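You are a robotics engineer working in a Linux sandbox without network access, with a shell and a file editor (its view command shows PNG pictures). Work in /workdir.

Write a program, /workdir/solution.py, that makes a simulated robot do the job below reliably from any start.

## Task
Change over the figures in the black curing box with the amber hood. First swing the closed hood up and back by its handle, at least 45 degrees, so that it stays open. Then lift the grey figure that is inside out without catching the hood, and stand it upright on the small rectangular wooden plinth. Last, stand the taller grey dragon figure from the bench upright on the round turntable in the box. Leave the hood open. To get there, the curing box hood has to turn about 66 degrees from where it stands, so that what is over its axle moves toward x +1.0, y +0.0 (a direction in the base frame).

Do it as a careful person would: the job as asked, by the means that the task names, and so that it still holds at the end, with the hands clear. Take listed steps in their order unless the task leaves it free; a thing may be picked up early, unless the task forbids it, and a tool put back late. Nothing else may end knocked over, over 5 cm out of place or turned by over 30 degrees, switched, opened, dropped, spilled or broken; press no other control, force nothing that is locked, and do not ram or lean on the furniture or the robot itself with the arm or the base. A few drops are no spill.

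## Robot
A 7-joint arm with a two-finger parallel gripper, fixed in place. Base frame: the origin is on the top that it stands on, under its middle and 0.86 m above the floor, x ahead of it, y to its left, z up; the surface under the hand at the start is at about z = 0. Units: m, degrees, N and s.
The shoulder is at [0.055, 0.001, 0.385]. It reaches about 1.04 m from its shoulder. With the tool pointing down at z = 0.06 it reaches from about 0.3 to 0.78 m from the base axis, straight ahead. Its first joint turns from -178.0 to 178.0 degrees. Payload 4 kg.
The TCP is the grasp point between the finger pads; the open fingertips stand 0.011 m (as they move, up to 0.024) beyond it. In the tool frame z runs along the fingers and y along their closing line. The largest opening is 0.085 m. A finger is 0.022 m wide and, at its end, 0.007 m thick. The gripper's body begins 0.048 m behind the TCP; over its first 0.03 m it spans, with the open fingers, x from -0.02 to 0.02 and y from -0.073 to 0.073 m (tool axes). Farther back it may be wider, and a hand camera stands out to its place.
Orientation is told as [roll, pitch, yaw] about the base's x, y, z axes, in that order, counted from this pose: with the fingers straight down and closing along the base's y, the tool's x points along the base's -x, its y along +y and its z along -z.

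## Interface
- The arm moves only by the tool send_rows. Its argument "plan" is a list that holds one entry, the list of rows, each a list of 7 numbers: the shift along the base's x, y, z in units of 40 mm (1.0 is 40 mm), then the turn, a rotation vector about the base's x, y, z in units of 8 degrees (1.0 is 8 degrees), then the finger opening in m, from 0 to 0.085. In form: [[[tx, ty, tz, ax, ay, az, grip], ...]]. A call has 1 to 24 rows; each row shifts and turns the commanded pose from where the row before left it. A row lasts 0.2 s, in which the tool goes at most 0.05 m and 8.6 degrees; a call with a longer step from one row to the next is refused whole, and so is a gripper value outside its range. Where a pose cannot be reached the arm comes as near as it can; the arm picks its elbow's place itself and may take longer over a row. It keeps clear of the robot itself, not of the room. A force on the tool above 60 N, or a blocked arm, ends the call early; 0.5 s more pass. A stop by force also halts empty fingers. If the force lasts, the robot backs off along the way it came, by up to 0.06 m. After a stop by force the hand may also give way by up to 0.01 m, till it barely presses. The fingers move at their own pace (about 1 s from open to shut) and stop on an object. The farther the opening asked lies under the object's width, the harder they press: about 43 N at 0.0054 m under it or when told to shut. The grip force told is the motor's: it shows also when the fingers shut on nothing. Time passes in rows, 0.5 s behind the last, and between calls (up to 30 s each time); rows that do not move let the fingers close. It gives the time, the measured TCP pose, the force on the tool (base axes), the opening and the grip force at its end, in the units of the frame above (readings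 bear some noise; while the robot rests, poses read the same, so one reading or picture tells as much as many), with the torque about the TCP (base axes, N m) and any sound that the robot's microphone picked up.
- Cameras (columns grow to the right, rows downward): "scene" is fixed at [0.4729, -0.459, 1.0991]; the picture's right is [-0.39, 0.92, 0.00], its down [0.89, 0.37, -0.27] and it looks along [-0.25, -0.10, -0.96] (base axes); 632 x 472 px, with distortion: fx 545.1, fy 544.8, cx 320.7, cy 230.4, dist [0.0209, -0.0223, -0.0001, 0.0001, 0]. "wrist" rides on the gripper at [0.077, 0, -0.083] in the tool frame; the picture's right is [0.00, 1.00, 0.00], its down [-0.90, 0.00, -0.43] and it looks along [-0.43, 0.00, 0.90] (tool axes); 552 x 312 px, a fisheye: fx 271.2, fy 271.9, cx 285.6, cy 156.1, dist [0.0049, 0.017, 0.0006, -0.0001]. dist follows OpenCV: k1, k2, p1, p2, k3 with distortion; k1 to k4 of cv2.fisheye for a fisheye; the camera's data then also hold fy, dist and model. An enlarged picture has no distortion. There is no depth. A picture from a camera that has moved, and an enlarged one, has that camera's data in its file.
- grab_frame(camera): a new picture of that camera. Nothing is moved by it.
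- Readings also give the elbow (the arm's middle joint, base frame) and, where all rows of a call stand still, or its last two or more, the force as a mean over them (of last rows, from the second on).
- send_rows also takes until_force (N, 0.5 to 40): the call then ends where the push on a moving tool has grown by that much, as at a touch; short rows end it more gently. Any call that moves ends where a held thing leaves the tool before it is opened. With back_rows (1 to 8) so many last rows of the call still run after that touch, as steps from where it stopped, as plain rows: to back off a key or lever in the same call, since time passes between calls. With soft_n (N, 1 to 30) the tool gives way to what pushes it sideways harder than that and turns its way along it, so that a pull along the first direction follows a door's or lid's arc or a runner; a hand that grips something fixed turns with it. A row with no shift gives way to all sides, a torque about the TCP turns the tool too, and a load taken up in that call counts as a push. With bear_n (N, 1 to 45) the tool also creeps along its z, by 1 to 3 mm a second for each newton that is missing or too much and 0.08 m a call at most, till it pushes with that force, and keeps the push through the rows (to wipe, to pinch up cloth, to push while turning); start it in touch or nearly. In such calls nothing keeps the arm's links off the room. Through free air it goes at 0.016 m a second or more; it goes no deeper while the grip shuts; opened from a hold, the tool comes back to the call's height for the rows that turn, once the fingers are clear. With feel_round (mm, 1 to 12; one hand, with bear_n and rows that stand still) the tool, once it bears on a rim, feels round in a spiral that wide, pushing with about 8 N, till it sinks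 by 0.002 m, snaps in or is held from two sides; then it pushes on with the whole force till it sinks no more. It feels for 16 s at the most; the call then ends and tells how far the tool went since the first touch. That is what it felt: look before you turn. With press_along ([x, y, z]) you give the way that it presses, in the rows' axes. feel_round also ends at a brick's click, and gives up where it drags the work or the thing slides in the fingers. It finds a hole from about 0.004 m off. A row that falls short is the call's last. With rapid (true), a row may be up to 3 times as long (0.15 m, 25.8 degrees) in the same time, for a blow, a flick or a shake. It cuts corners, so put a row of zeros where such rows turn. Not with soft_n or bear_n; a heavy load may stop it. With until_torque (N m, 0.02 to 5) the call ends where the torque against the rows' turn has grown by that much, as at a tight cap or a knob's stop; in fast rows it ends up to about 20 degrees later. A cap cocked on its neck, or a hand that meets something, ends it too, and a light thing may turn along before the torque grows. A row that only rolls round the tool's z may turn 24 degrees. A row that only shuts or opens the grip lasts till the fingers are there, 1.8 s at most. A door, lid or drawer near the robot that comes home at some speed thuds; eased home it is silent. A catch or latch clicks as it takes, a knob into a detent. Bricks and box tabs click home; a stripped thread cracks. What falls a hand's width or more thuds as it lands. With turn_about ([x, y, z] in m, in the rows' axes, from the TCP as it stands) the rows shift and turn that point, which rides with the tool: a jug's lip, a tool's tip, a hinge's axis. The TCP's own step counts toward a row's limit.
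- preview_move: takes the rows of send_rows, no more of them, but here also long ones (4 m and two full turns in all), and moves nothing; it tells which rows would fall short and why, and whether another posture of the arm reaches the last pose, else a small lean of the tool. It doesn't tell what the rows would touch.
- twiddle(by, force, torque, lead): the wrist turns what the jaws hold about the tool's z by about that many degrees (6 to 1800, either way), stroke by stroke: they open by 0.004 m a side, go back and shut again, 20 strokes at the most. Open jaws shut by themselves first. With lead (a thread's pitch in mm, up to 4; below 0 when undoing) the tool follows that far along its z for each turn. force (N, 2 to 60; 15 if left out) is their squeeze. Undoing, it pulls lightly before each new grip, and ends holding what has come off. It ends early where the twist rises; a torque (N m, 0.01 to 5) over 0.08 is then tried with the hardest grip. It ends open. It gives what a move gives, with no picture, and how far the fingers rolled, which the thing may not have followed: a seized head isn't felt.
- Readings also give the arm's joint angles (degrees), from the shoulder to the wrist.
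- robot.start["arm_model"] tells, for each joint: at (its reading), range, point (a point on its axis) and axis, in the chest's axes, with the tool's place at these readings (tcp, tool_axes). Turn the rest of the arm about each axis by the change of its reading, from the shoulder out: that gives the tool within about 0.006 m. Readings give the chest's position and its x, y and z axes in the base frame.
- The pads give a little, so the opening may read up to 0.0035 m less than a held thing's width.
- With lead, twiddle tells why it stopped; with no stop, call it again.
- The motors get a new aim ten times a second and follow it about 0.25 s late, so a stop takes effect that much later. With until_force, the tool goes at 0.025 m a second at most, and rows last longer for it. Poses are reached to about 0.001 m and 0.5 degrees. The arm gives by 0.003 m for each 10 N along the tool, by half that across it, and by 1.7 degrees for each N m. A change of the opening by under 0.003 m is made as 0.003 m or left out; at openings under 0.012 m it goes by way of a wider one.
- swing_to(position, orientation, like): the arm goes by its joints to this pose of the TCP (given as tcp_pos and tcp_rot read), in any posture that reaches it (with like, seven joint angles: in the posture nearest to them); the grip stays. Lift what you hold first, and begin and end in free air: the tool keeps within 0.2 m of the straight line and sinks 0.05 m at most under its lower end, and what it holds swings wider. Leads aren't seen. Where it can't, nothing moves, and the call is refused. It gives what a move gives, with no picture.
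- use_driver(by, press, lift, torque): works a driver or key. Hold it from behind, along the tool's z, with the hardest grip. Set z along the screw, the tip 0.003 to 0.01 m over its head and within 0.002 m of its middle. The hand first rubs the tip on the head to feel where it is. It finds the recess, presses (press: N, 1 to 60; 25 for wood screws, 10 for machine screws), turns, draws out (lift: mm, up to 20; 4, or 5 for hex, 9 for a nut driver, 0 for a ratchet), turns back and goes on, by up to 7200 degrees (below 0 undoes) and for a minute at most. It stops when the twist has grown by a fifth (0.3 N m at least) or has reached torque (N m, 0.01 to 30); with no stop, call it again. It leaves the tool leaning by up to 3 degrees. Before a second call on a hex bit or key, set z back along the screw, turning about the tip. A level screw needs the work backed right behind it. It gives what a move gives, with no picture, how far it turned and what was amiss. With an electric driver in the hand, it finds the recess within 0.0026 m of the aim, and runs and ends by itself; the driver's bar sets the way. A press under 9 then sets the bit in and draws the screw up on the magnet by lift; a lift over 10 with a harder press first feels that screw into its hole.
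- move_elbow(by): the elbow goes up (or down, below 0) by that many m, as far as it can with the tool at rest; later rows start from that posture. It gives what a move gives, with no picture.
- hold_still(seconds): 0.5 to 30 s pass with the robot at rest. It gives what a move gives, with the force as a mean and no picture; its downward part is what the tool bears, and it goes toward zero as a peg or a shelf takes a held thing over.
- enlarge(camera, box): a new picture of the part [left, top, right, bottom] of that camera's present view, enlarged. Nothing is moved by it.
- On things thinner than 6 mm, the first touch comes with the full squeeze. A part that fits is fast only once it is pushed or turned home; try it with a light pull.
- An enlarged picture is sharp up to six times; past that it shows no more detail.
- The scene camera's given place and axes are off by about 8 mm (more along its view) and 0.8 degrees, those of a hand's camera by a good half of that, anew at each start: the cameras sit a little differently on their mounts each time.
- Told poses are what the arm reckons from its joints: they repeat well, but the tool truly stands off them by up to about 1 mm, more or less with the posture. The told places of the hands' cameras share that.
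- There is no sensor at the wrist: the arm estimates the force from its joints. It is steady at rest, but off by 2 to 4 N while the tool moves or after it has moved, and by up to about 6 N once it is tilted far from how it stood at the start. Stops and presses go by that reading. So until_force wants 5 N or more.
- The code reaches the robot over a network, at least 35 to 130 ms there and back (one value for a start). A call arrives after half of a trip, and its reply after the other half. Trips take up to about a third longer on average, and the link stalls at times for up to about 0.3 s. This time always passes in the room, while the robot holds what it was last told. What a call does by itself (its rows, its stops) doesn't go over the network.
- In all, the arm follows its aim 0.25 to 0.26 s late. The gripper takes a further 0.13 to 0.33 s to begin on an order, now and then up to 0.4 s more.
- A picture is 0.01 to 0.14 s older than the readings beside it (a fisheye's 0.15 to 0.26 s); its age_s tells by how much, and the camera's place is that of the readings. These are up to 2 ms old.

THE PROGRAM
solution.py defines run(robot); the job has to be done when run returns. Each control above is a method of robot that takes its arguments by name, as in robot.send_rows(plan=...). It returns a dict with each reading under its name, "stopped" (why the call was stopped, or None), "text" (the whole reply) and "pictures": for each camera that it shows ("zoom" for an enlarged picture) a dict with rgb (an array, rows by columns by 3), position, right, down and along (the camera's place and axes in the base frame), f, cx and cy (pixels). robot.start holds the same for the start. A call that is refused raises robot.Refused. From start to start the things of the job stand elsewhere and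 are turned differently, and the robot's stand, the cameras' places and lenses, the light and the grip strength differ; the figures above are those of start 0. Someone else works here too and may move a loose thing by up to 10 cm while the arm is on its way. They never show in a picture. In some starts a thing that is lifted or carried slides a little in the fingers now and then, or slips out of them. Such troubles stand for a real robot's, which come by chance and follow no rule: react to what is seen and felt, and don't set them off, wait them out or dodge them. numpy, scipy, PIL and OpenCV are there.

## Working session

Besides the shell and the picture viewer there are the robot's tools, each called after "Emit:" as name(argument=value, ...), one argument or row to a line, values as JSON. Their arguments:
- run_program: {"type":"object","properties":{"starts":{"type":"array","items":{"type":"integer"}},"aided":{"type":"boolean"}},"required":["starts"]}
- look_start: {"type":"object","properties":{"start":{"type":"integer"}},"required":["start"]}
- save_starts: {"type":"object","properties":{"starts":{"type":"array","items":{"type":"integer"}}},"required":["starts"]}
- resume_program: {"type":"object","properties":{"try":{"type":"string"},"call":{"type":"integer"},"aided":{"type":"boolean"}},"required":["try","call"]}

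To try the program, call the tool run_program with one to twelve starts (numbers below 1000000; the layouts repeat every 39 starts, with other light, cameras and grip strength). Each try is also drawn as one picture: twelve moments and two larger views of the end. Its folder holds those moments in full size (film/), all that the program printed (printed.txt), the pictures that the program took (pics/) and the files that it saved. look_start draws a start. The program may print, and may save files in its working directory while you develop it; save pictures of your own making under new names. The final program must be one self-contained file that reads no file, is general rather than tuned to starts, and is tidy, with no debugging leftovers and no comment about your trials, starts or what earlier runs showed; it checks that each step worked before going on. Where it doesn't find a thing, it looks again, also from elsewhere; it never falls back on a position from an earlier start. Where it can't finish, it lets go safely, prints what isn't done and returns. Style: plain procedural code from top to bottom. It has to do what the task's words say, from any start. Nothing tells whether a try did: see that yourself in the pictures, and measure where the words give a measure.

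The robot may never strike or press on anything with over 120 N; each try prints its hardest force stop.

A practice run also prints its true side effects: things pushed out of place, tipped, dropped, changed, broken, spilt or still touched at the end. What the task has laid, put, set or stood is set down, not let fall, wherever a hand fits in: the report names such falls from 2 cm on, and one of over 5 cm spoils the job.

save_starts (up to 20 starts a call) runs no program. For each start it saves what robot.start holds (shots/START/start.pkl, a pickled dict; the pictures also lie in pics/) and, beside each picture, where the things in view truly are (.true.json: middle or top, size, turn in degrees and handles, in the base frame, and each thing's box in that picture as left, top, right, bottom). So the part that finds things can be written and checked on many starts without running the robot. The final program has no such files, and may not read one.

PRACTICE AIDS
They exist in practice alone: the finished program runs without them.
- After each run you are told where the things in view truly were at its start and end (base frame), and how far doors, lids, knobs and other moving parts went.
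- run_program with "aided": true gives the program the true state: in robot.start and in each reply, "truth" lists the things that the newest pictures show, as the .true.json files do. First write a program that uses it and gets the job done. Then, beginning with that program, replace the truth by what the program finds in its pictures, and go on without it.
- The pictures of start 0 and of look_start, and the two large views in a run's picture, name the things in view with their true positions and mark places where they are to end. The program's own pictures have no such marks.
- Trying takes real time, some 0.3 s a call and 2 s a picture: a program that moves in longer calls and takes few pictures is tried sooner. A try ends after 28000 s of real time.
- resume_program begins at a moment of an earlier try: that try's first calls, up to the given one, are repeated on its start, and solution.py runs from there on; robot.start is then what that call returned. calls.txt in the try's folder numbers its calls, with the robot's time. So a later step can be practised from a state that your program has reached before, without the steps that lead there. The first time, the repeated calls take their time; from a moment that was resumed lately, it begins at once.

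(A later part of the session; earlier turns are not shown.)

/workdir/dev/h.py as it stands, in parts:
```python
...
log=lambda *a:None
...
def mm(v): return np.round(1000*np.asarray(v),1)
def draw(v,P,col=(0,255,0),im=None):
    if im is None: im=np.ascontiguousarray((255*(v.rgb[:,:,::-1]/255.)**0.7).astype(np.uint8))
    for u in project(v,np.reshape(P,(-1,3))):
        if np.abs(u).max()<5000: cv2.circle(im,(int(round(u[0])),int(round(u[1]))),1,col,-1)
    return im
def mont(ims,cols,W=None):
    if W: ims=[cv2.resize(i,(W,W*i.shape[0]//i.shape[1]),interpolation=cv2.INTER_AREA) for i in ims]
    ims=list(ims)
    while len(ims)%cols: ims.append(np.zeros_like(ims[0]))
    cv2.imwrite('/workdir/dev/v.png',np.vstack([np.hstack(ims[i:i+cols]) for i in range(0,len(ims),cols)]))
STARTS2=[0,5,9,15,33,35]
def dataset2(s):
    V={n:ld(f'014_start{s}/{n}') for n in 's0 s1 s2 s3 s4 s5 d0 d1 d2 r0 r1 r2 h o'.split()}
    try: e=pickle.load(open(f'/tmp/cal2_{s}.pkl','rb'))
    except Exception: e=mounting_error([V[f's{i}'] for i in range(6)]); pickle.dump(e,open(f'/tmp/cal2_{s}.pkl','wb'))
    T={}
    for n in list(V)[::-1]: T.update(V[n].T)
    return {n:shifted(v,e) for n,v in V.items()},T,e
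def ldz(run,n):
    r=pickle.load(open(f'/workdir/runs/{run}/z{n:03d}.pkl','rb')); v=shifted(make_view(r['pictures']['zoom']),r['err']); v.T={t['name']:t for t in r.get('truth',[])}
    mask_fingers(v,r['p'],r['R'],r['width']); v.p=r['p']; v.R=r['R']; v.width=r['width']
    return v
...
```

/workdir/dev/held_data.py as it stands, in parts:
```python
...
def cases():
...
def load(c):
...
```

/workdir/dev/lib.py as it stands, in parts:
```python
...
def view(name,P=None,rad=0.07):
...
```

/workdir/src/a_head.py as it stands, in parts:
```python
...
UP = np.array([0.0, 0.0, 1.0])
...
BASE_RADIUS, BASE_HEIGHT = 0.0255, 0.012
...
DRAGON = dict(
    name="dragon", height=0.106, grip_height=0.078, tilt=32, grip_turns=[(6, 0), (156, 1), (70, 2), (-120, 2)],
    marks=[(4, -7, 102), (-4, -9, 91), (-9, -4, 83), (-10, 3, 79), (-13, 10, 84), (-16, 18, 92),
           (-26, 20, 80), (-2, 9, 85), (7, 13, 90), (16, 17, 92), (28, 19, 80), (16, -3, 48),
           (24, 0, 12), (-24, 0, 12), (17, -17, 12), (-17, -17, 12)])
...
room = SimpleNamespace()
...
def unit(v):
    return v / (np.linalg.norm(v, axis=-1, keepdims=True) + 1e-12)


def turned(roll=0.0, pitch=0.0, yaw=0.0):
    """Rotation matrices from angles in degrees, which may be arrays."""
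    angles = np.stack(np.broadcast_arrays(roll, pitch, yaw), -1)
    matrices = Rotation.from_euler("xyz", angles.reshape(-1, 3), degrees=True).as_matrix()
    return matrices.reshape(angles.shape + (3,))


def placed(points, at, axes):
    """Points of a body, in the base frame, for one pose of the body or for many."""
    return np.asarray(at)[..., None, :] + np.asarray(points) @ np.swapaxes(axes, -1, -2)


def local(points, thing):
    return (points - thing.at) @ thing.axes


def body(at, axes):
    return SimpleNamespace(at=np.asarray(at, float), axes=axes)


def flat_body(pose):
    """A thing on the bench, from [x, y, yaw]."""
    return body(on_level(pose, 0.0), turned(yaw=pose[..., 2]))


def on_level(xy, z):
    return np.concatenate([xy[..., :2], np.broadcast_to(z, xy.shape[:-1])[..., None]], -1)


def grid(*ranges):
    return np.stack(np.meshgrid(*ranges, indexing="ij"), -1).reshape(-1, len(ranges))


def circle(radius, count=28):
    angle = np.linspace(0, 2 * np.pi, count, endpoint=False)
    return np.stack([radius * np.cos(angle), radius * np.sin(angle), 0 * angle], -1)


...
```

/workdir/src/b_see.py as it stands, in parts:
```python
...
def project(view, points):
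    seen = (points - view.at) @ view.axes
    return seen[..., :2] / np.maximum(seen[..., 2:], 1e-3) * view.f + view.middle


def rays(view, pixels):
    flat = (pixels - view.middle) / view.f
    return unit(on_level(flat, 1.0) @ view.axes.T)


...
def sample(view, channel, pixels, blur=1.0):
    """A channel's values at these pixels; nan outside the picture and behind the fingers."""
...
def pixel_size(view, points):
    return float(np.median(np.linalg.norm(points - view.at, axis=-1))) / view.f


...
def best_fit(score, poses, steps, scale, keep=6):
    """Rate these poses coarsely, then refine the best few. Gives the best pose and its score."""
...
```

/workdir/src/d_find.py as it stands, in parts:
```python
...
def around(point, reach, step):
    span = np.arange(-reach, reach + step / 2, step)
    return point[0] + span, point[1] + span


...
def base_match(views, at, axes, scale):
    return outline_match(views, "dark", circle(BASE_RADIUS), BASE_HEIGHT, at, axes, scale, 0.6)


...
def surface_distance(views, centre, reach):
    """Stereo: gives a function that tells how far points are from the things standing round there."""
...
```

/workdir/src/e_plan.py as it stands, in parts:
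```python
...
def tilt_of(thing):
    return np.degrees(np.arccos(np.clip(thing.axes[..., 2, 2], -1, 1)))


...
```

View /workdir/dev/v.png

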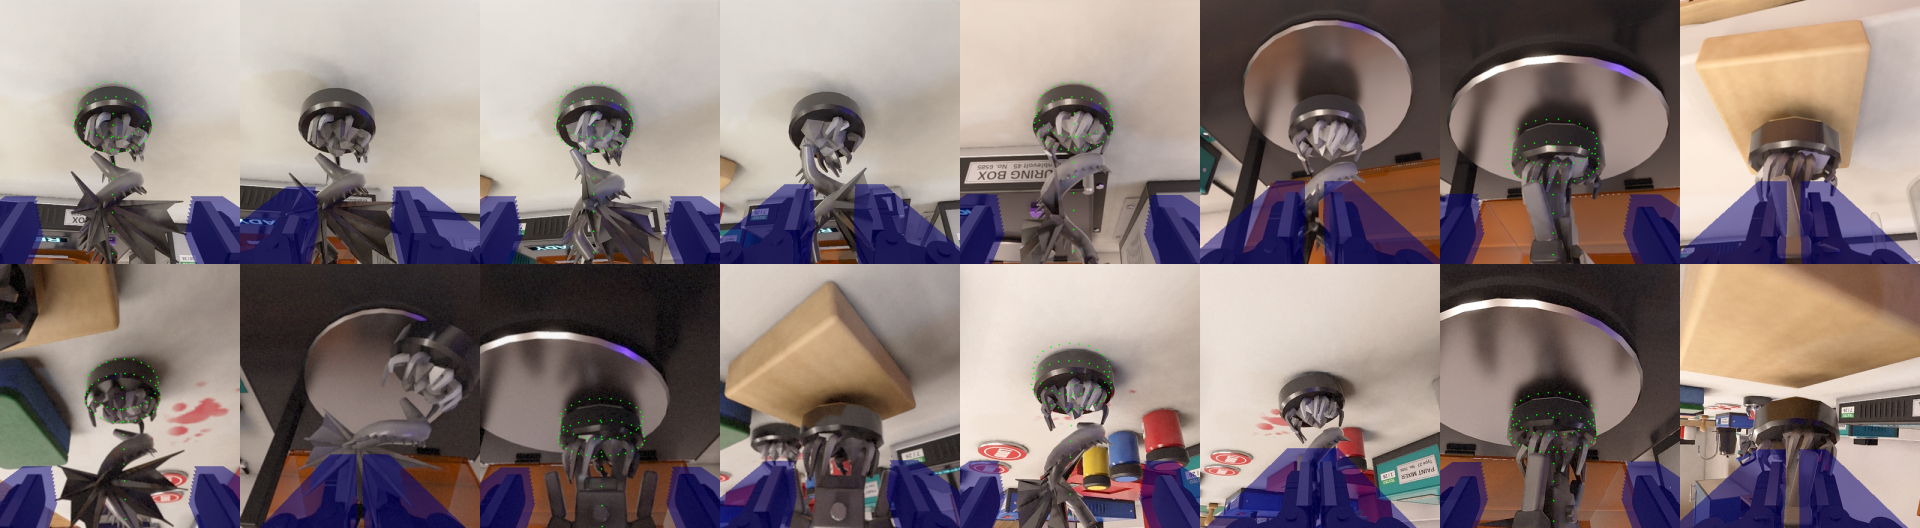

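```bash
cd /workdir/dev; cat > t17.py <<'E'
from held_data import *
import sys
def add_grain(view,c=0.04):
    smooth=cv2.GaussianBlur(view.channels['dark'],(0,0),1.0)
    gy,gx=np.gradient(smooth); g=(gx+1j*gy)**2
    g=g/(np.abs(g)+c**2)
    view.channels['ga'],view.channels['gb']=np.float32(g.real),np.float32(g.imag)
def grain(view,points,scale):
    px=project(view,points); blur=scale/pixel_size(view,points[...,0,:])
    return np.nan_to_num(np.concatenate([sample(view,c,px,blur) for c in('ga','gb')],-1))
def skin(F,ref,step=0.002,top=0.06):
    """ray-cast"""
    eye=local(ref.at,F); toward=unit(on_level(eye,0.0)); across=np.cross(UP,toward)
    u,z=grid(np.arange(-0.018,0.0181,step),np.arange(0.022,top,step)).T
    trunk=np.outer(u,across)+np.outer(z,UP)+0.006*toward
    wall=np.concatenate([circle(BASE_RADIUS+0.001,int(0.16/step))+z*UP for z in np.arange(-0.002,0.0151,step)])
    wall=wall[wall@toward>-0.008]
    disc=grid(*around([0,0],0.024,step*1.2),[0.018]); disc=disc[np.linalg.norm(disc[:,:2],axis=1)<0.024]
    return np.concatenate([trunk,wall,disc[disc@toward>-0.006]])
def track(F,ref,view,exp,top,pw=1.0):
    pts=skin(F,ref,top=top); grip=np.array([0,0,F.grip_height])
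    def moved(ch):
        axes=turned(ch[...,3],ch[...,4])@exp.axes@turned(yaw=ch[...,5]); foot=exp.at+ch[...,:3]
        return body(foot,axes),np.linalg.norm(foot+axes@grip-exp.at-exp.axes@grip,axis=-1)
    def score(ch,scale):
        p=pts[::5 if len(ch)>4000 else 3 if scale>0.0013 else 1]
        a=grain(ref,placed(p,F.at,F.axes),scale*0.6); th,slide=moved(ch)
        b=grain(view,placed(p,th.at,th.axes),scale*0.6)
        return (b@a)/np.sqrt((a@a)*(b*b).sum(-1)+1e-6)-pw*(0.05*(slide/0.02)**2+0.001*np.linalg.norm(ch[:,3:],axis=1))
    s0=score(np.zeros((1,6)),0.0012)[0]
    leans=np.arange(-36,37,12)
    ch=grid(*around([0,0],0.048,0.004),np.arange(-0.024,0.013,0.006),leans,leans,[0.]); ch=ch[moved(ch)[1]<0.026]
    ch=ch[np.abs((moved(ch)[0].at+moved(ch)[0].axes@grip-exp.at-exp.axes@grip)@view.R[:,1])<0.015]
    c,r=best_fit(score,ch,[0.004,0.004,0.006,12,12,20],0.003,keep=3)
    return moved(c)[0],c,r,s0,len(ch),len(pts)
if __name__=='__main__':
  C=cases(); k=int(sys.argv[1])
  for c in (C[::4]+C[-11:])[k::2]:
    F,ref,vs=load(c); add_grain(ref)
    cen=np.array([0,0,0.053 if F.name=='dragon' else 0.0365])
    held=body((F.at-ref.p)@ref.R,ref.R.T@F.axes)
    for v in vs[:4]:
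        add_grain(v); exp=body(v.p+v.R@held.at,v.R@held.axes); t0=time.time()
        b,ch,r,s0,n,m=track(F,ref,v,exp,F.grip_height-0.012)
        e=lambda b:mm(b.at+b.axes@cen-v.t['centre']).round().astype(int)
        print(c[0][4:],v.n,F.name[0],'prior',e(exp),int(tilt_of(exp)),'fit',e(b),'tilt',int(tilt_of(b)),'true',v.t['tilt'],'dyaw',int(ch[5]),'r %.2f s0 %.2f'%(r,s0),'%.1fs'%(time.time()-t0),flush=True)
E
(python3 t17.py 0 > /tmp/a0 &  python3 t17.py 1 > /tmp/a1; wait); cat /tmp/a0 /tmp/a1
```

```text
start3 2 d prior [-3 10  0] 0 fit [0 1 0] tilt 1 true 1 dyaw -2 r 0.86 s0 0.11 3.7s
start3 3 d prior [-3 10  0] 0 fit [ 0  1 -1] tilt 2 true 0 dyaw -3 r 0.84 s0 0.10 3.7s
start3 32 d prior [-3  2  0] 0 fit [ 0 -2  0] tilt 3 true 2 dyaw -4 r 0.73 s0 0.39 3.6s
start3 33 d prior [-5  2 -2] 0 fit [ 1 -1  0] tilt 4 true 6 dyaw -2 r 0.75 s0 0.21 3.5s
start3 65 d prior [-10  21  -6] 0 fit [-3  1  0] tilt 23 true 23 dyaw 1 r 0.51 s0 0.00 3.8s
start3 66 d prior [-10  22  -6] 0 fit [-4  2  0] tilt 23 true 23 dyaw 2 r 0.51 s0 -0.00 3.8s
start22 38 d prior [-13  -4   1] 0 fit [-4  1  0] tilt 8 true 3 dyaw 0 r 0.50 s0 0.21 3.7s
start22 39 d prior [-13  -4   1] 0 fit [-4  2  0] tilt 6 true 4 dyaw -1 r 0.50 s0 0.21 3.8s
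start13 2 d prior [ 0 -8 -1] 0 fit [1 1 0] tilt 3 true 3 dyaw -1 r 0.79 s0 0.11 3.8s
start13 3 d prior [-1 -9 -1] 0 fit [0 0 0] tilt 3 true 4 dyaw 0 r 0.78 s0 0.12 3.7s
start11 2 d prior [  0 -12   0] 0 fit [0 0 0] tilt 2 true 3 dyaw 4 r 0.87 s0 0.12 4.2s
start11 3 d prior [  2 -11   0] 0 fit [ 1  1 -1] tilt 3 true 4 dyaw 5 r 0.81 s0 0.11 3.8s
start2 50 d prior [-2  8  0] 0 fit [-1  2 -1] tilt 4 true 1 dyaw 0 r 0.62 s0 0.39 3.8s
start2 51 d prior [-5  7  1] 5 fit [ 0 -1 -4] tilt 1 true 6 dyaw 4 r 0.44 s0 0.24 3.7s
start2 52 d prior [-5  7  1] 4 fit [-3  1 -2] tilt 5 true 5 dyaw 5 r 0.48 s0 0.18 3.7s
start9 21 r prior [ 4 -2  2] 0 fit [ 4 -2  0] tilt 0 true 0 dyaw -4 r 0.55 s0 0.47 3.4s
start9 22 r prior [ 4 -1  2] 0 fit [2 0 0] tilt 2 true 3 dyaw -3 r 0.59 s0 0.43 3.3s
start9 23 r prior [ 3 -1  2] 0 fit [ 1 -1  1] tilt 1 true 3 dyaw -4 r 0.66 s0 0.51 3.1s
start9 24 r prior [ 4 -2  2] 6 fit [2 0 1] tilt 4 true 9 dyaw -5 r 0.61 s0 0.48 3.6s
start2 50 d prior [-2  8  0] 0 fit [-1  2 -1] tilt 4 true 1 dyaw 0 r 0.62 s0 0.39 4.1s
start2 51 d prior [-5  7  1] 5 fit [ 0 -1 -4] tilt 1 true 6 dyaw 4 r 0.44 s0 0.24 3.9s
start2 52 d prior [-5  7  1] 4 fit [-3  1 -2] tilt 5 true 5 dyaw 5 r 0.48 s0 0.18 3.7s
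start33 35 r prior [0 0 1] 0 fit [1 2 1] tilt 1 true 0 dyaw 1 r 0.64 s0 0.54 3.2s
start33 36 r prior [1 0 1] 7 fit [1 3 1] tilt 12 true 7 dyaw 0 r 0.55 s0 0.49 3.3s
start33 37 r prior [0 0 1] 12 fit [1 1 0] tilt 10 true 13 dyaw 0 r 0.60 s0 0.47 3.2s
start33 38 r prior [ 0 -1  0] 21 fit [ 2 -1 -3] tilt 22 true 22 dyaw -1 r 0.57 s0 0.45 3.4s
start33 66 d prior [-16   1   4] 0 fit [-1  4  0] tilt 3 true 2 dyaw 5 r 0.71 s0 0.10 4.0s
start33 67 d prior [-16   1   6] 6 fit [-2  4  2] tilt 1 true 6 dyaw 8 r 0.55 s0 0.06 3.8s
start33 68 d prior [-15   1   6] 6 fit [0 3 0] tilt 3 true 6 dyaw 6 r 0.61 s0 0.11 3.6s
start5 41 d prior [-11   4  -2] 0 fit [-2  0  0] tilt 6 true 6 dyaw 2 r 0.76 s0 0.10 3.8s
start5 42 d prior [-11   4  -2] 0 fit [-2  0  0] tilt 6 true 6 dyaw 3 r 0.73 s0 0.06 3.8s
start5 43 d prior [ -5 -18  12] 9 fit [ 6 -2  3] tilt 25 true 27 dyaw 3 r 0.27 s0 -0.04 3.6s
start5 44 d prior [ 16 -18   5] 9 fit [ 11 -21   5] tilt 21 true 38 dyaw 2 r 0.41 s0 0.02 3.3s
start9 21 r prior [ 4 -2  2] 0 fit [ 4 -2  0] tilt 0 true 0 dyaw -4 r 0.55 s0 0.47 2.5s
start9 22 r prior [ 4 -1  2] 0 fit [2 0 0] tilt 2 true 3 dyaw -3 r 0.59 s0 0.43 2.6s
start9 23 r prior [ 3 -1  2] 0 fit [ 1 -1  1] tilt 1 true 3 dyaw -4 r 0.66 s0 0.51 2.7s
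start9 24 r prior [ 4 -2  2] 6 fit [2 0 1] tilt 4 true 9 dyaw -5 r 0.61 s0 0.48 2.7s
start3 17 d prior [3 9 0] 0 fit [1 0 0] tilt 0 true 0 dyaw -5 r 0.92 s0 0.14 3.9s
start3 18 d prior [3 9 0] 0 fit [ 2  0 -1] tilt 0 true 0 dyaw -5 r 0.92 s0 0.13 3.9s
start3 50 d prior [-6  3  0] 0 fit [ 0  1 -3] tilt 3 true 1 dyaw 0 r 0.61 s0 0.42 3.8s
start3 51 d prior [-26   2  19] 0 fit [-16   9  15] tilt 10 true 16 dyaw -9 r 0.44 s0 0.02 3.6s
start22 14 d prior [ 8  6 -2] 0 fit [ 5  0 -8] tilt 8 true 6 dyaw -4 r 0.53 s0 0.14 3.7s
start22 15 d prior [ 8  6 -2] 0 fit [ 4  1 -8] tilt 8 true 6 dyaw -3 r 0.52 s0 0.12 3.8s
start10 2 d prior [  2 -10  -1] 0 fit [-1  2  0] tilt 1 true 1 dyaw 3 r 0.83 s0 0.04 3.9s
start10 3 d prior [  3 -10  -1] 0 fit [-1  1  0] tilt 2 true 2 dyaw 2 r 0.83 s0 0.03 3.7s
start16 2 d prior [-9 -6  1] 0 fit [ 0 -1  2] tilt 1 true 2 dyaw 0 r 0.65 s0 0.22 3.6s
start16 3 d prior [-10  -6   1] 0 fit [ 0 -4  0] tilt 2 true 5 dyaw 0 r 0.58 s0 0.28 3.9s
start11 26 d prior [-12 -12  -1] 0 fit [-1 -2  1] tilt 8 true 4 dyaw 5 r 0.73 s0 0.13 4.0s
start11 27 d prior [-11 -11  -2] 0 fit [0 0 0] tilt 6 true 4 dyaw 4 r 0.72 s0 0.11 3.8s
start33 66 d prior [-16   1   4] 0 fit [-1  4  0] tilt 3 true 2 dyaw 5 r 0.71 s0 0.10 3.8s
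start33 67 d prior [-16   1   6] 6 fit [-2  4  2] tilt 1 true 6 dyaw 8 r 0.55 s0 0.06 3.7s
start33 68 d prior [-15   1   6] 6 fit [0 3 0] tilt 3 true 6 dyaw 6 r 0.61 s0 0.11 3.6s
start2 36 r prior [0 1 2] 0 fit [ 0 -1 -1] tilt 0 true 0 dyaw 0 r 0.82 s0 0.43 3.2s
start2 37 r prior [0 0 2] 13 fit [ 0 -1 -2] tilt 13 true 14 dyaw -1 r 0.73 s0 0.37 3.3s
start33 21 r prior [0 0 2] 0 fit [1 3 1] tilt 1 true 0 dyaw 0 r 0.44 s0 0.09 3.4s
start33 22 r prior [0 0 1] 0 fit [-3  1  0] tilt 29 true 0 dyaw -10 r 0.37 s0 0.02 3.3s
start33 23 r prior [0 1 1] 25 fit [-4  1 12] tilt 30 true 25 dyaw -3 r 0.45 s0 0.07 3.3s
start33 24 r prior [0 0 1] 25 fit [5 0 0] tilt 26 true 25 dyaw 0 r 0.41 s0 0.11 3.1s
start33 51 d prior [-10   1  -6] 0 fit [ 2  2 -1] tilt 10 true 6 dyaw 6 r 0.51 s0 -0.00 3.8s
start33 52 d prior [-18  23   8] 0 fit [-6 10  3] tilt 16 true 10 dyaw 10 r 0.49 s0 0.06 3.6s
start5 21 r prior [-6  0  0] 0 fit [-4  0  0] tilt 1 true 0 dyaw 0 r 0.66 s0 0.65 3.5s
start5 22 r prior [-6  2  1] 0 fit [-11   2   1] tilt 25 true 0 dyaw -5 r 0.44 s0 0.34 3.5s
start5 23 r prior [-4  2  1] 0 fit [-4  1 -1] tilt 1 true 3 dyaw -1 r 0.65 s0 0.59 3.2s
start5 24 r prior [-4  3 -1] 17 fit [-3  1 -2] tilt 14 true 14 dyaw 0 r 0.56 s0 0.51 3.3s
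start5 53 d prior [-3  3  0] 0 fit [-2 -1  1] tilt 1 true 0 dyaw -3 r 0.76 s0 0.41 3.6s
start5 54 d prior [-1  4 -1] 0 fit [0 0 0] tilt 1 true 0 dyaw -2 r 0.74 s0 0.34 3.9s
start9 37 d prior [-7 -7  0] 0 fit [1 1 0] tilt 2 true 3 dyaw 0 r 0.73 s0 0.03 3.9s
start9 38 d prior [-9 -4  0] 2 fit [0 1 1] tilt 1 true 4 dyaw -1 r 0.60 s0 0.03 3.8s
start9 39 d prior [-8 -4  0] 2 fit [-1  1  2] tilt 0 true 4 dyaw 0 r 0.67 s0 0.10 3.5s
```

```bash
cd /workdir/dev; cat > t18.py <<'E'
from t17 import *
ims=[]
for run,ns in (('016_start33',(20,21,22,23)),('016_start5',(20,21,22,23))):
    for n in ns:
        v=ldz(run,n); im=pic(v,0.6,True); ims.append(im[60:400,126:446])
mont(ims,8,240)
E
python3 t18.py
```

```text
(no output)
```

View /workdir/dev/v.png

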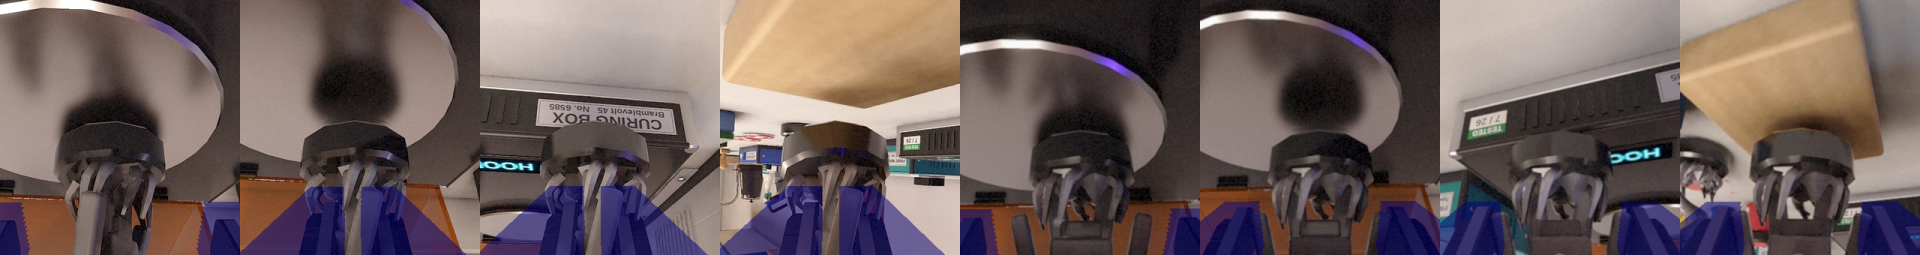

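```bash
cd /workdir/dev; grep -n -B4 "fit dragon False \[0.528" ../runs/016_start9/log.txt | head; cat > t19.py <<'E'
from h import *
room.box=flat_body(np.array([0.467,-0.689,0])); room.plinth=flat_body(np.array([0,-0.52,175.]))
vs=[ldz('016_start9',n) for n in (44,45,46)]
t=vs[0].T['raw dragon casting']; print(t)
b=body(np.r_[t['centre'][:2],0.048],turned(yaw=t['yaw']))
ims=[draw(v,placed(np.r_[np.array(DRAGON['marks'])/1000,circle(BASE_RADIUS)],b.at,b.axes)) for v in vs]
d=surface_distance(vs,b.at,0.115)
print(mm(d(placed(np.array(DRAGON['marks'])/1000,b.at,b.axes))), base_match(vs,b.at,b.axes,0.0012))
mont(ims,3)
E
python3 t19.py
```

```text
90-jug [0.146, -0.366, 0.0] [0.0, -1.0] 0.79
91-    z044 call 157 t 209.3
92-    z045 call 160 t 213.0
93-    z046 call 163 t 215.4
94:fit dragon False [0.528, -0.772, 162.75] 0.66 0.44
{'name': 'raw dragon casting', 'centre': [0.473, -0.681, 0.101], 'size': [0.059, 0.052, 0.106], 'yaw': 113.0, 'tilt': 0, 'foot_top_z': [0.048, 0.154]}
[ 8.2  7.5  2.6  0.9  3.9  8.7  6.8  1.6  5.   2.7 10.   3.1 10.5 12.
  5.5  4.8] -0.0156983525327227
```

View /workdir/dev/v.png

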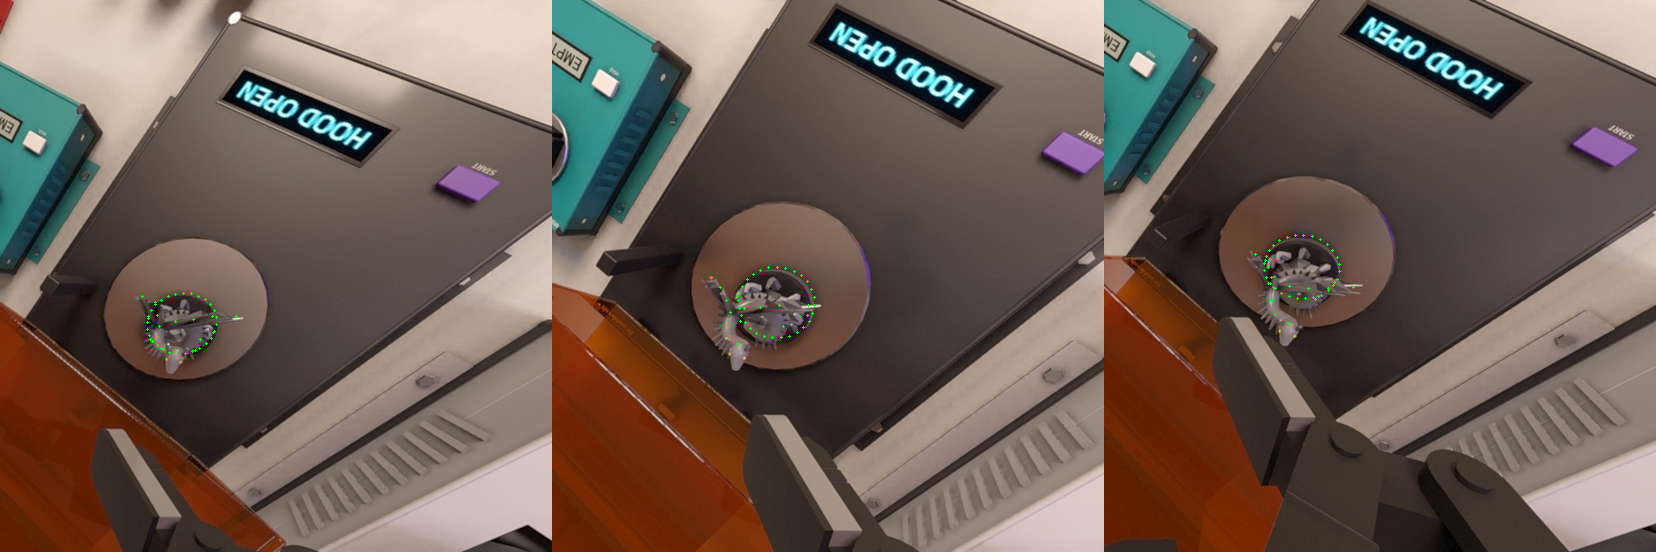

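```bash
cd /workdir/dev; cat > t19.py <<'E'
from h import *
room.box=flat_body(np.array([0.467,-0.689,0])); room.plinth=flat_body(np.array([0,-0.52,175.]))
def sweep(views,centre,reach,s1,s2,floor,win,cell=0.0008,dz=0.002):
    xs, ys = around(centre, reach, cell)
    ground = grid(xs, ys, [0.0]).reshape(len(xs), len(ys), 3)
    heights = np.arange(0.0, 0.17, dz)
    details = [np.where(view.hidden, 0, cv2.GaussianBlur(view.channels["dark"], (0, 0), s1)
                        - cv2.GaussianBlur(view.channels["dark"], (0, 0), s2)) for view in views]
    agreement = []
    for z in heights:
        flats = [cv2.remap(detail, project(view, ground + z * UP).astype(np.float32), None, cv2.INTER_LINEAR)
                 for view, detail in zip(views, details)]
        flats = [(flat, np.sqrt(cv2.blur(flat * flat, (win, win)) + floor ** 2)) for flat in flats]
        agreement.append(np.min([cv2.blur(a * b, (win, win)) / (size_a * size_b)
                                 for (a, size_a), (b, size_b) in itertools.combinations(flats, 2)], 0))
    return heights[np.argmax(agreement,0)],np.max(agreement,0),ground
if __name__=='__main__':
  ims=[]
  for run,ns in (('016_start9',(44,45,46)),('016_start33',(73,74,75))):
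    vs=[ldz(run,n) for n in ns]
    t=vs[0].T['raw dragon casting']; b=body(np.r_[t['centre'][:2],0.048],turned(yaw=t['yaw']))
    for par in ((0.8,3,0.025,5),(0.8,3,0.012,5),(1.2,4,0.015,7),(1.6,5,0.02,7)):
        H,A,g=sweep(vs,b.at,0.07,*par)
        im=cv2.applyColorMap(np.uint8(H/0.17*255),cv2.COLORMAP_TURBO); im[A<0.6]=0
        im=cv2.resize(im,None,fx=2.2,fy=2.2,interpolation=cv2.INTER_NEAREST)
        for m in placed(np.array(DRAGON['marks'])/1000,b.at,b.axes):
            u=((m-g[0,0])[:2]/0.0008*2.2).astype(int); col=cv2.applyColorMap(np.uint8([[m[2]/0.17*255]]),cv2.COLORMAP_TURBO)[0,0].tolist()
            cv2.circle(im,(u[1],u[0]),5,(255,255,255),-1); cv2.circle(im,(u[1],u[0]),4,col,-1)
        ims.append(im)
  mont(ims,4)
E
python3 t19.py
```

```text
(no output)
```

View /workdir/dev/v.png

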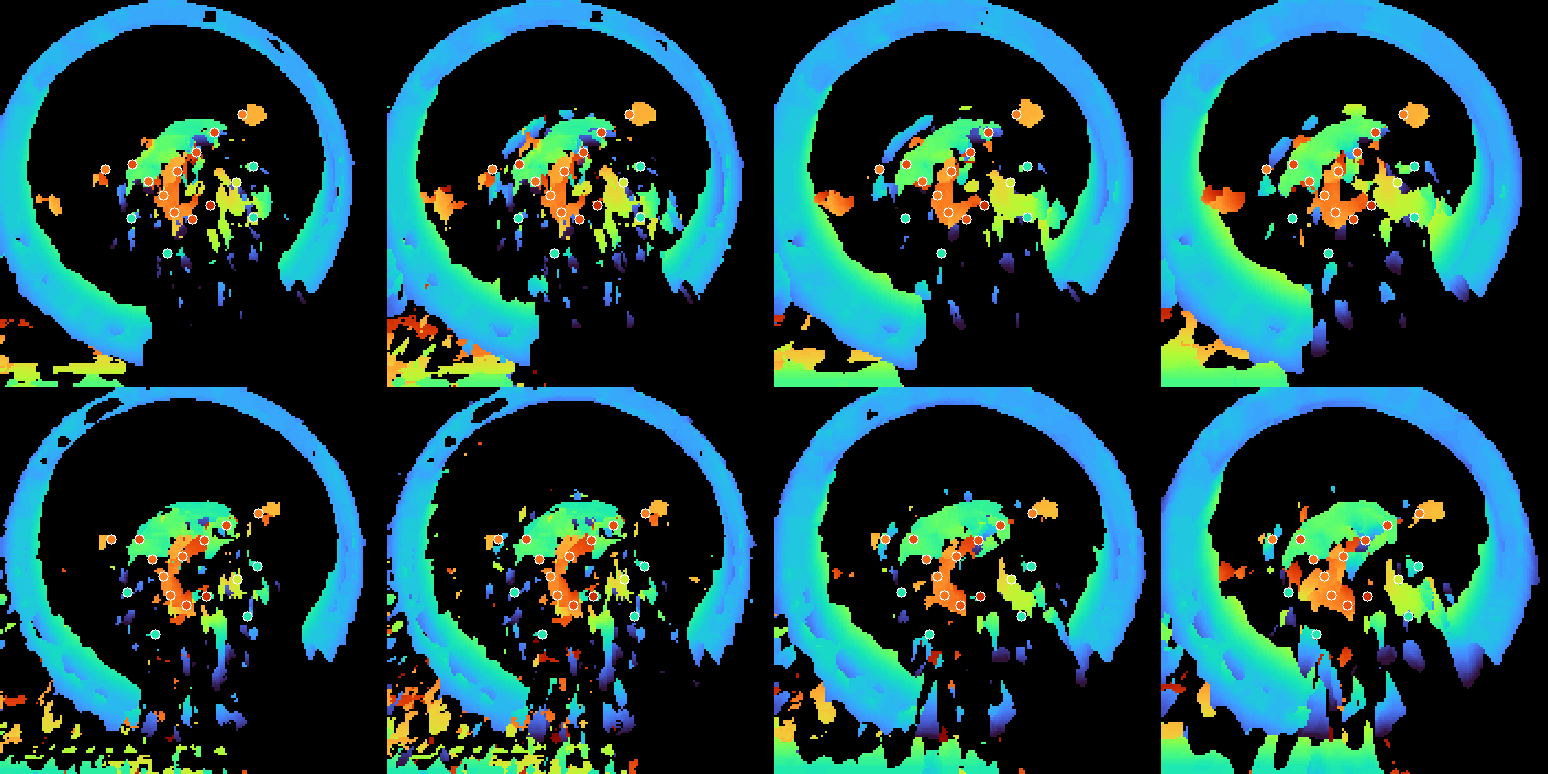

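```bash
cd /workdir/dev; cat > tri.py <<'E'
from h import *
import re
NAMES={'dragon':'raw dragon casting','robot figure':'raw robot casting'}
def triples():
    """(id, loader) for all stereo triples"""
    out=[]
    for s in STARTS2:
        for k,nm in (('d','dragon'),('r','robot figure')): out.append((f'014_start{s}',k,nm))
    for run in sorted(glob.glob('/workdir/runs/01[56]*')+glob.glob('/workdir/runs/0[2-9]*')):
        try: L=open(run+'/log.txt').read().split('\n')
        except Exception: continue
        for i,l in enumerate(L):
            m=re.match(r'fit (dragon|robot figure) False',l)
            if m:
                zs=[int(x.split()[0][1:]) for x in L[:i] if x.startswith('    z')][-3:]
                out.append((run.split('/')[-1],zs,m[1]))
    return out
def get(c):
    run,k,nm=c
    if isinstance(k,str):
        V,T,e=dataset2(int(run.split('start')[1])); vs=[V[k+str(i)] for i in range(3)]; TT=T
    else:
        vs=[ldz(run,n) for n in k]; TT={}
        for n in (2,3,4,5,6,7): TT.update(ldz(run,n).T)
    T={}
    for v in vs: T.update(v.T)
    if 'curing box hood' in TT:
        room.box=flat_body(np.array([0.465,TT['curing box hood']['pivot'][1],0])); p={**TT,**T}['statue plinth']; room.plinth=flat_body(np.r_[p['centre'][:2],p['yaw']])
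    # where the views look
    A=sum(np.eye(3)-np.outer(d,d) for d in (rays(v,np.array([276.,276])) for v in vs)); b=sum((np.eye(3)-np.outer(d,d))@v.at for v,d in ((v,rays(v,np.array([276.,276]))) for v in vs))
    centre=np.linalg.solve(A,b)
    t=T.get(NAMES[nm]); return vs,centre,t,T
def volume(views,centre,reach,s1=0.8,s2=3,floor=0.02,win=5,cell=0.0008):
    xs, ys = around(centre, reach, cell)
    ground = grid(xs, ys, [0.0]).reshape(len(xs), len(ys), 3)
    heights = np.arange(0.0, 0.17, 0.002)
    details = [np.where(view.hidden, 0, cv2.GaussianBlur(view.channels["dark"], (0, 0), s1)
                        - cv2.GaussianBlur(view.channels["dark"], (0, 0), s2)) for view in views]
    agreement = []
    for z in heights:
        flats = [cv2.remap(detail, project(view, ground + z * UP).astype(np.float32), None, cv2.INTER_LINEAR)
                 for view, detail in zip(views, details)]
        flats = [(flat, np.sqrt(cv2.blur(flat * flat, (win, win)) + floor ** 2)) for flat in flats]
        agreement.append(np.min([cv2.blur(a * b, (win, win)) / (size_a * size_b)
                                 for (a, size_a), (b, size_b) in itertools.combinations(flats, 2)], 0))
    return np.stack(agreement,-1),ground[0,0],np.array([cell,cell,0.002])
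E
cat > t20.py <<'E'
from tri import *
G=grid(np.arange(-0.04,0.0401,0.001),np.arange(-0.04,0.0401,0.001),np.arange(0,0.12,0.002)).reshape(81,81,-1,3)
acc={'dragon':[],'robot figure':[]}
for c in triples():
    vs,centre,t,T=get(c)
    if t is None or t['tilt']>3 or np.linalg.norm(centre[:2]-t['centre'][:2])>0.06: print('skip',c); continue
    b=body(np.r_[t['centre'][:2],t['foot_top_z'][0]],turned(yaw=t['yaw']))
    A,corner,cell=volume(vs,b.at,0.06)
    P=placed(G.reshape(-1,3),b.at,b.axes); a=map_coordinates(A,((P-corner)/cell).T,order=1).reshape(G.shape[:3])
    acc[c[2]].append((c,b.at[2],np.float16(a)))
pickle.dump(acc,open('/tmp/acc2.pkl','wb')); print({k:len(v) for k,v in acc.items()})
ims=[]
for k,v in acc.items():
    M=np.mean([np.clip(np.float32(a),0,1)**2 for _,_,a in v],0)
    for ax in (2,1,0):
        im=M.max(ax); im=im.T[::-1] 
        im=cv2.resize(im,(405,405) if ax==2 else (405,600),interpolation=cv2.INTER_NEAREST); im=cv2.copyMakeBorder(im,0,600-im.shape[0],0,0,0)
        ims.append(cv2.applyColorMap(np.uint8(np.clip(im/0.6,0,1)*255),cv2.COLORMAP_TURBO))
mont(ims,6,300)
E
python3 t20.py
```

```text
skip ('014_start0', 'r', 'robot figure')
skip ('014_start15', 'r', 'robot figure')
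skip ('016_start2', [17, 18, 19], 'robot figure')
skip ('016_start2', [28, 29, 30], 'robot figure')
skip ('016_start9', [53, 54, 55], 'dragon')
skip ('016_start9', [56, 57, 58], 'dragon')
skip ('016_start9', [59, 60, 61], 'dragon')
skip ('016_start9', [62, 63, 64], 'dragon')
{'dragon': 26, 'robot figure': 15}
```

View /workdir/dev/v.png

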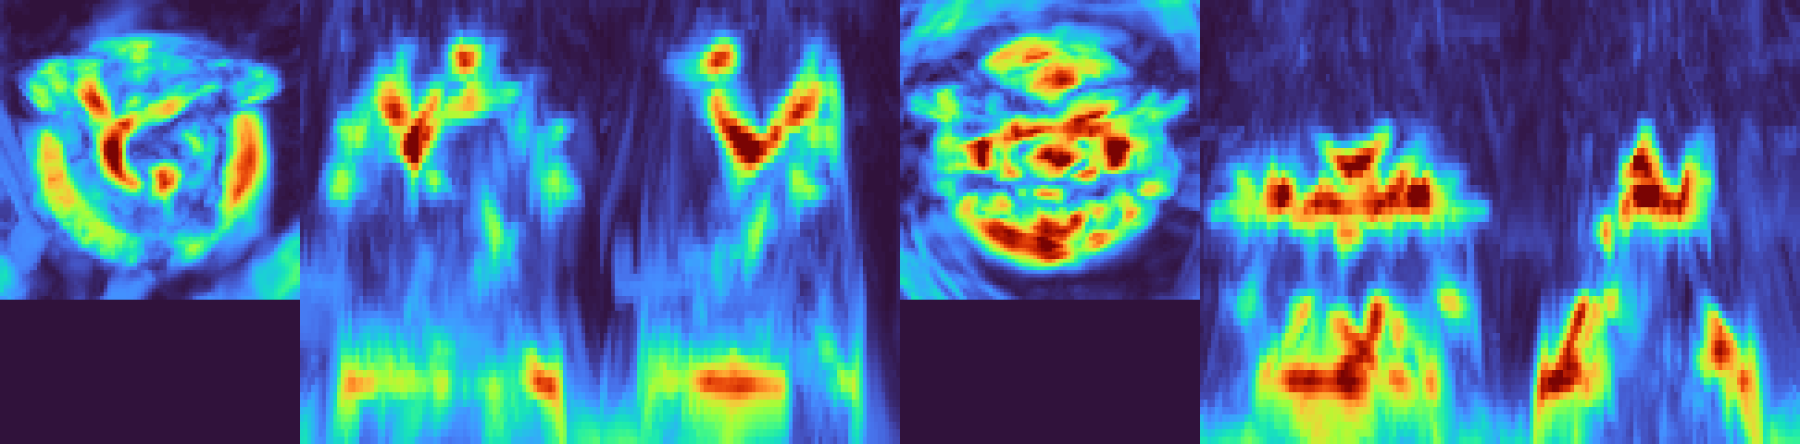

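```bash
cd /workdir/dev; cat > t21.py <<'E'
from tri import *
from scipy.ndimage import gaussian_filter
acc=pickle.load(open('/tmp/acc2.pkl','rb'))
G=grid(np.arange(-40,41),np.arange(-40,41),np.arange(0,120,2)).reshape(81,81,-1,3)
out={}
for k,v in acc.items():
    M=np.mean([np.clip(maximum_filter(np.float32(a),(3,3,3)),0,1)**2 for _,_,a in v],0); M[:,:,:9]=0
    marks=[]; M=gaussian_filter(M,0.7); M0=M.copy()
    for _ in range(24):
        i=np.unravel_index(M.argmax(),M.shape); marks.append((tuple(int(x) for x in G[i]),round(float(M[i]),2))); M[np.linalg.norm((G-G[i])*[1,1,0.6],axis=-1)<6.5]=0
    print(k,marks); out[k]=[m for m,_ in marks]
pickle.dump(out,open('/tmp/marks.pkl','wb'))
E
python3 t21.py
cat > t22.py <<'E'
from tri import *
import os,sys
k=int(sys.argv[1])
for i,c in list(enumerate(triples()))[k::2]:
    f=f'/tmp/vol_{c[0]}_{c[1] if isinstance(c[1],str) else c[1][0]}.pkl'
    if os.path.exists(f): continue
    vs,centre,t,T=get(c); A,corner,cell=volume(vs,centre,0.115)
    pickle.dump((np.int8(A.clip(0,1)*100),corner,cell),open(f,'wb'))
E
python3 t22.py 0 & python3 t22.py 1; wait; df -h /tmp | tail -1
```

```text
dragon [((-10, -1, 80), 0.82), ((-15, 13, 90), 0.73), ((-7, 6, 82), 0.71), ((-8, -7, 84), 0.7), ((4, -9, 102), 0.69), ((4, 12, 92), 0.62), ((-4, -9, 92), 0.58), ((-13, 5, 78), 0.57), ((-16, 19, 94), 0.57), ((25, -10, 20), 0.56), ((-29, 14, 70), 0.54), ((-2, 9, 88), 0.52), ((24, -3, 20), 0.52), ((-27, -8, 20), 0.52), ((-25, 17, 84), 0.49), ((-16, -24, 20), 0.49), ((-24, -14, 20), 0.47), ((-28, 3, 20), 0.46), ((22, -16, 20), 0.46), ((24, 4, 20), 0.46), ((-27, 23, 80), 0.45), ((29, 15, 70), 0.45), ((-3, 28, 20), 0.43), ((-21, -20, 22), 0.42)]
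robot figure [((18, -2, 66), 0.85), ((-19, 0, 66), 0.8), ((3, -3, 74), 0.78), ((9, 8, 64), 0.73), ((-1, -23, 20), 0.73), ((7, -19, 34), 0.72), ((3, 19, 24), 0.71), ((10, -6, 64), 0.7), ((15, 4, 66), 0.68), ((5, -22, 24), 0.68), ((-5, 5, 64), 0.67), ((3, 5, 64), 0.67), ((0, -12, 56), 0.66), ((-15, -20, 20), 0.66), ((-11, -6, 64), 0.64), ((-2, 1, 72), 0.63), ((-12, 3, 62), 0.62), ((14, 11, 70), 0.62), ((-2, 19, 32), 0.62), ((4, -28, 20), 0.61), ((-22, -15, 20), 0.61), ((-3, 25, 20), 0.61), ((12, -24, 20), 0.61), ((-8, -22, 20), 0.6)]
/dev/vda        252G  3.2G   78G   4% /
```

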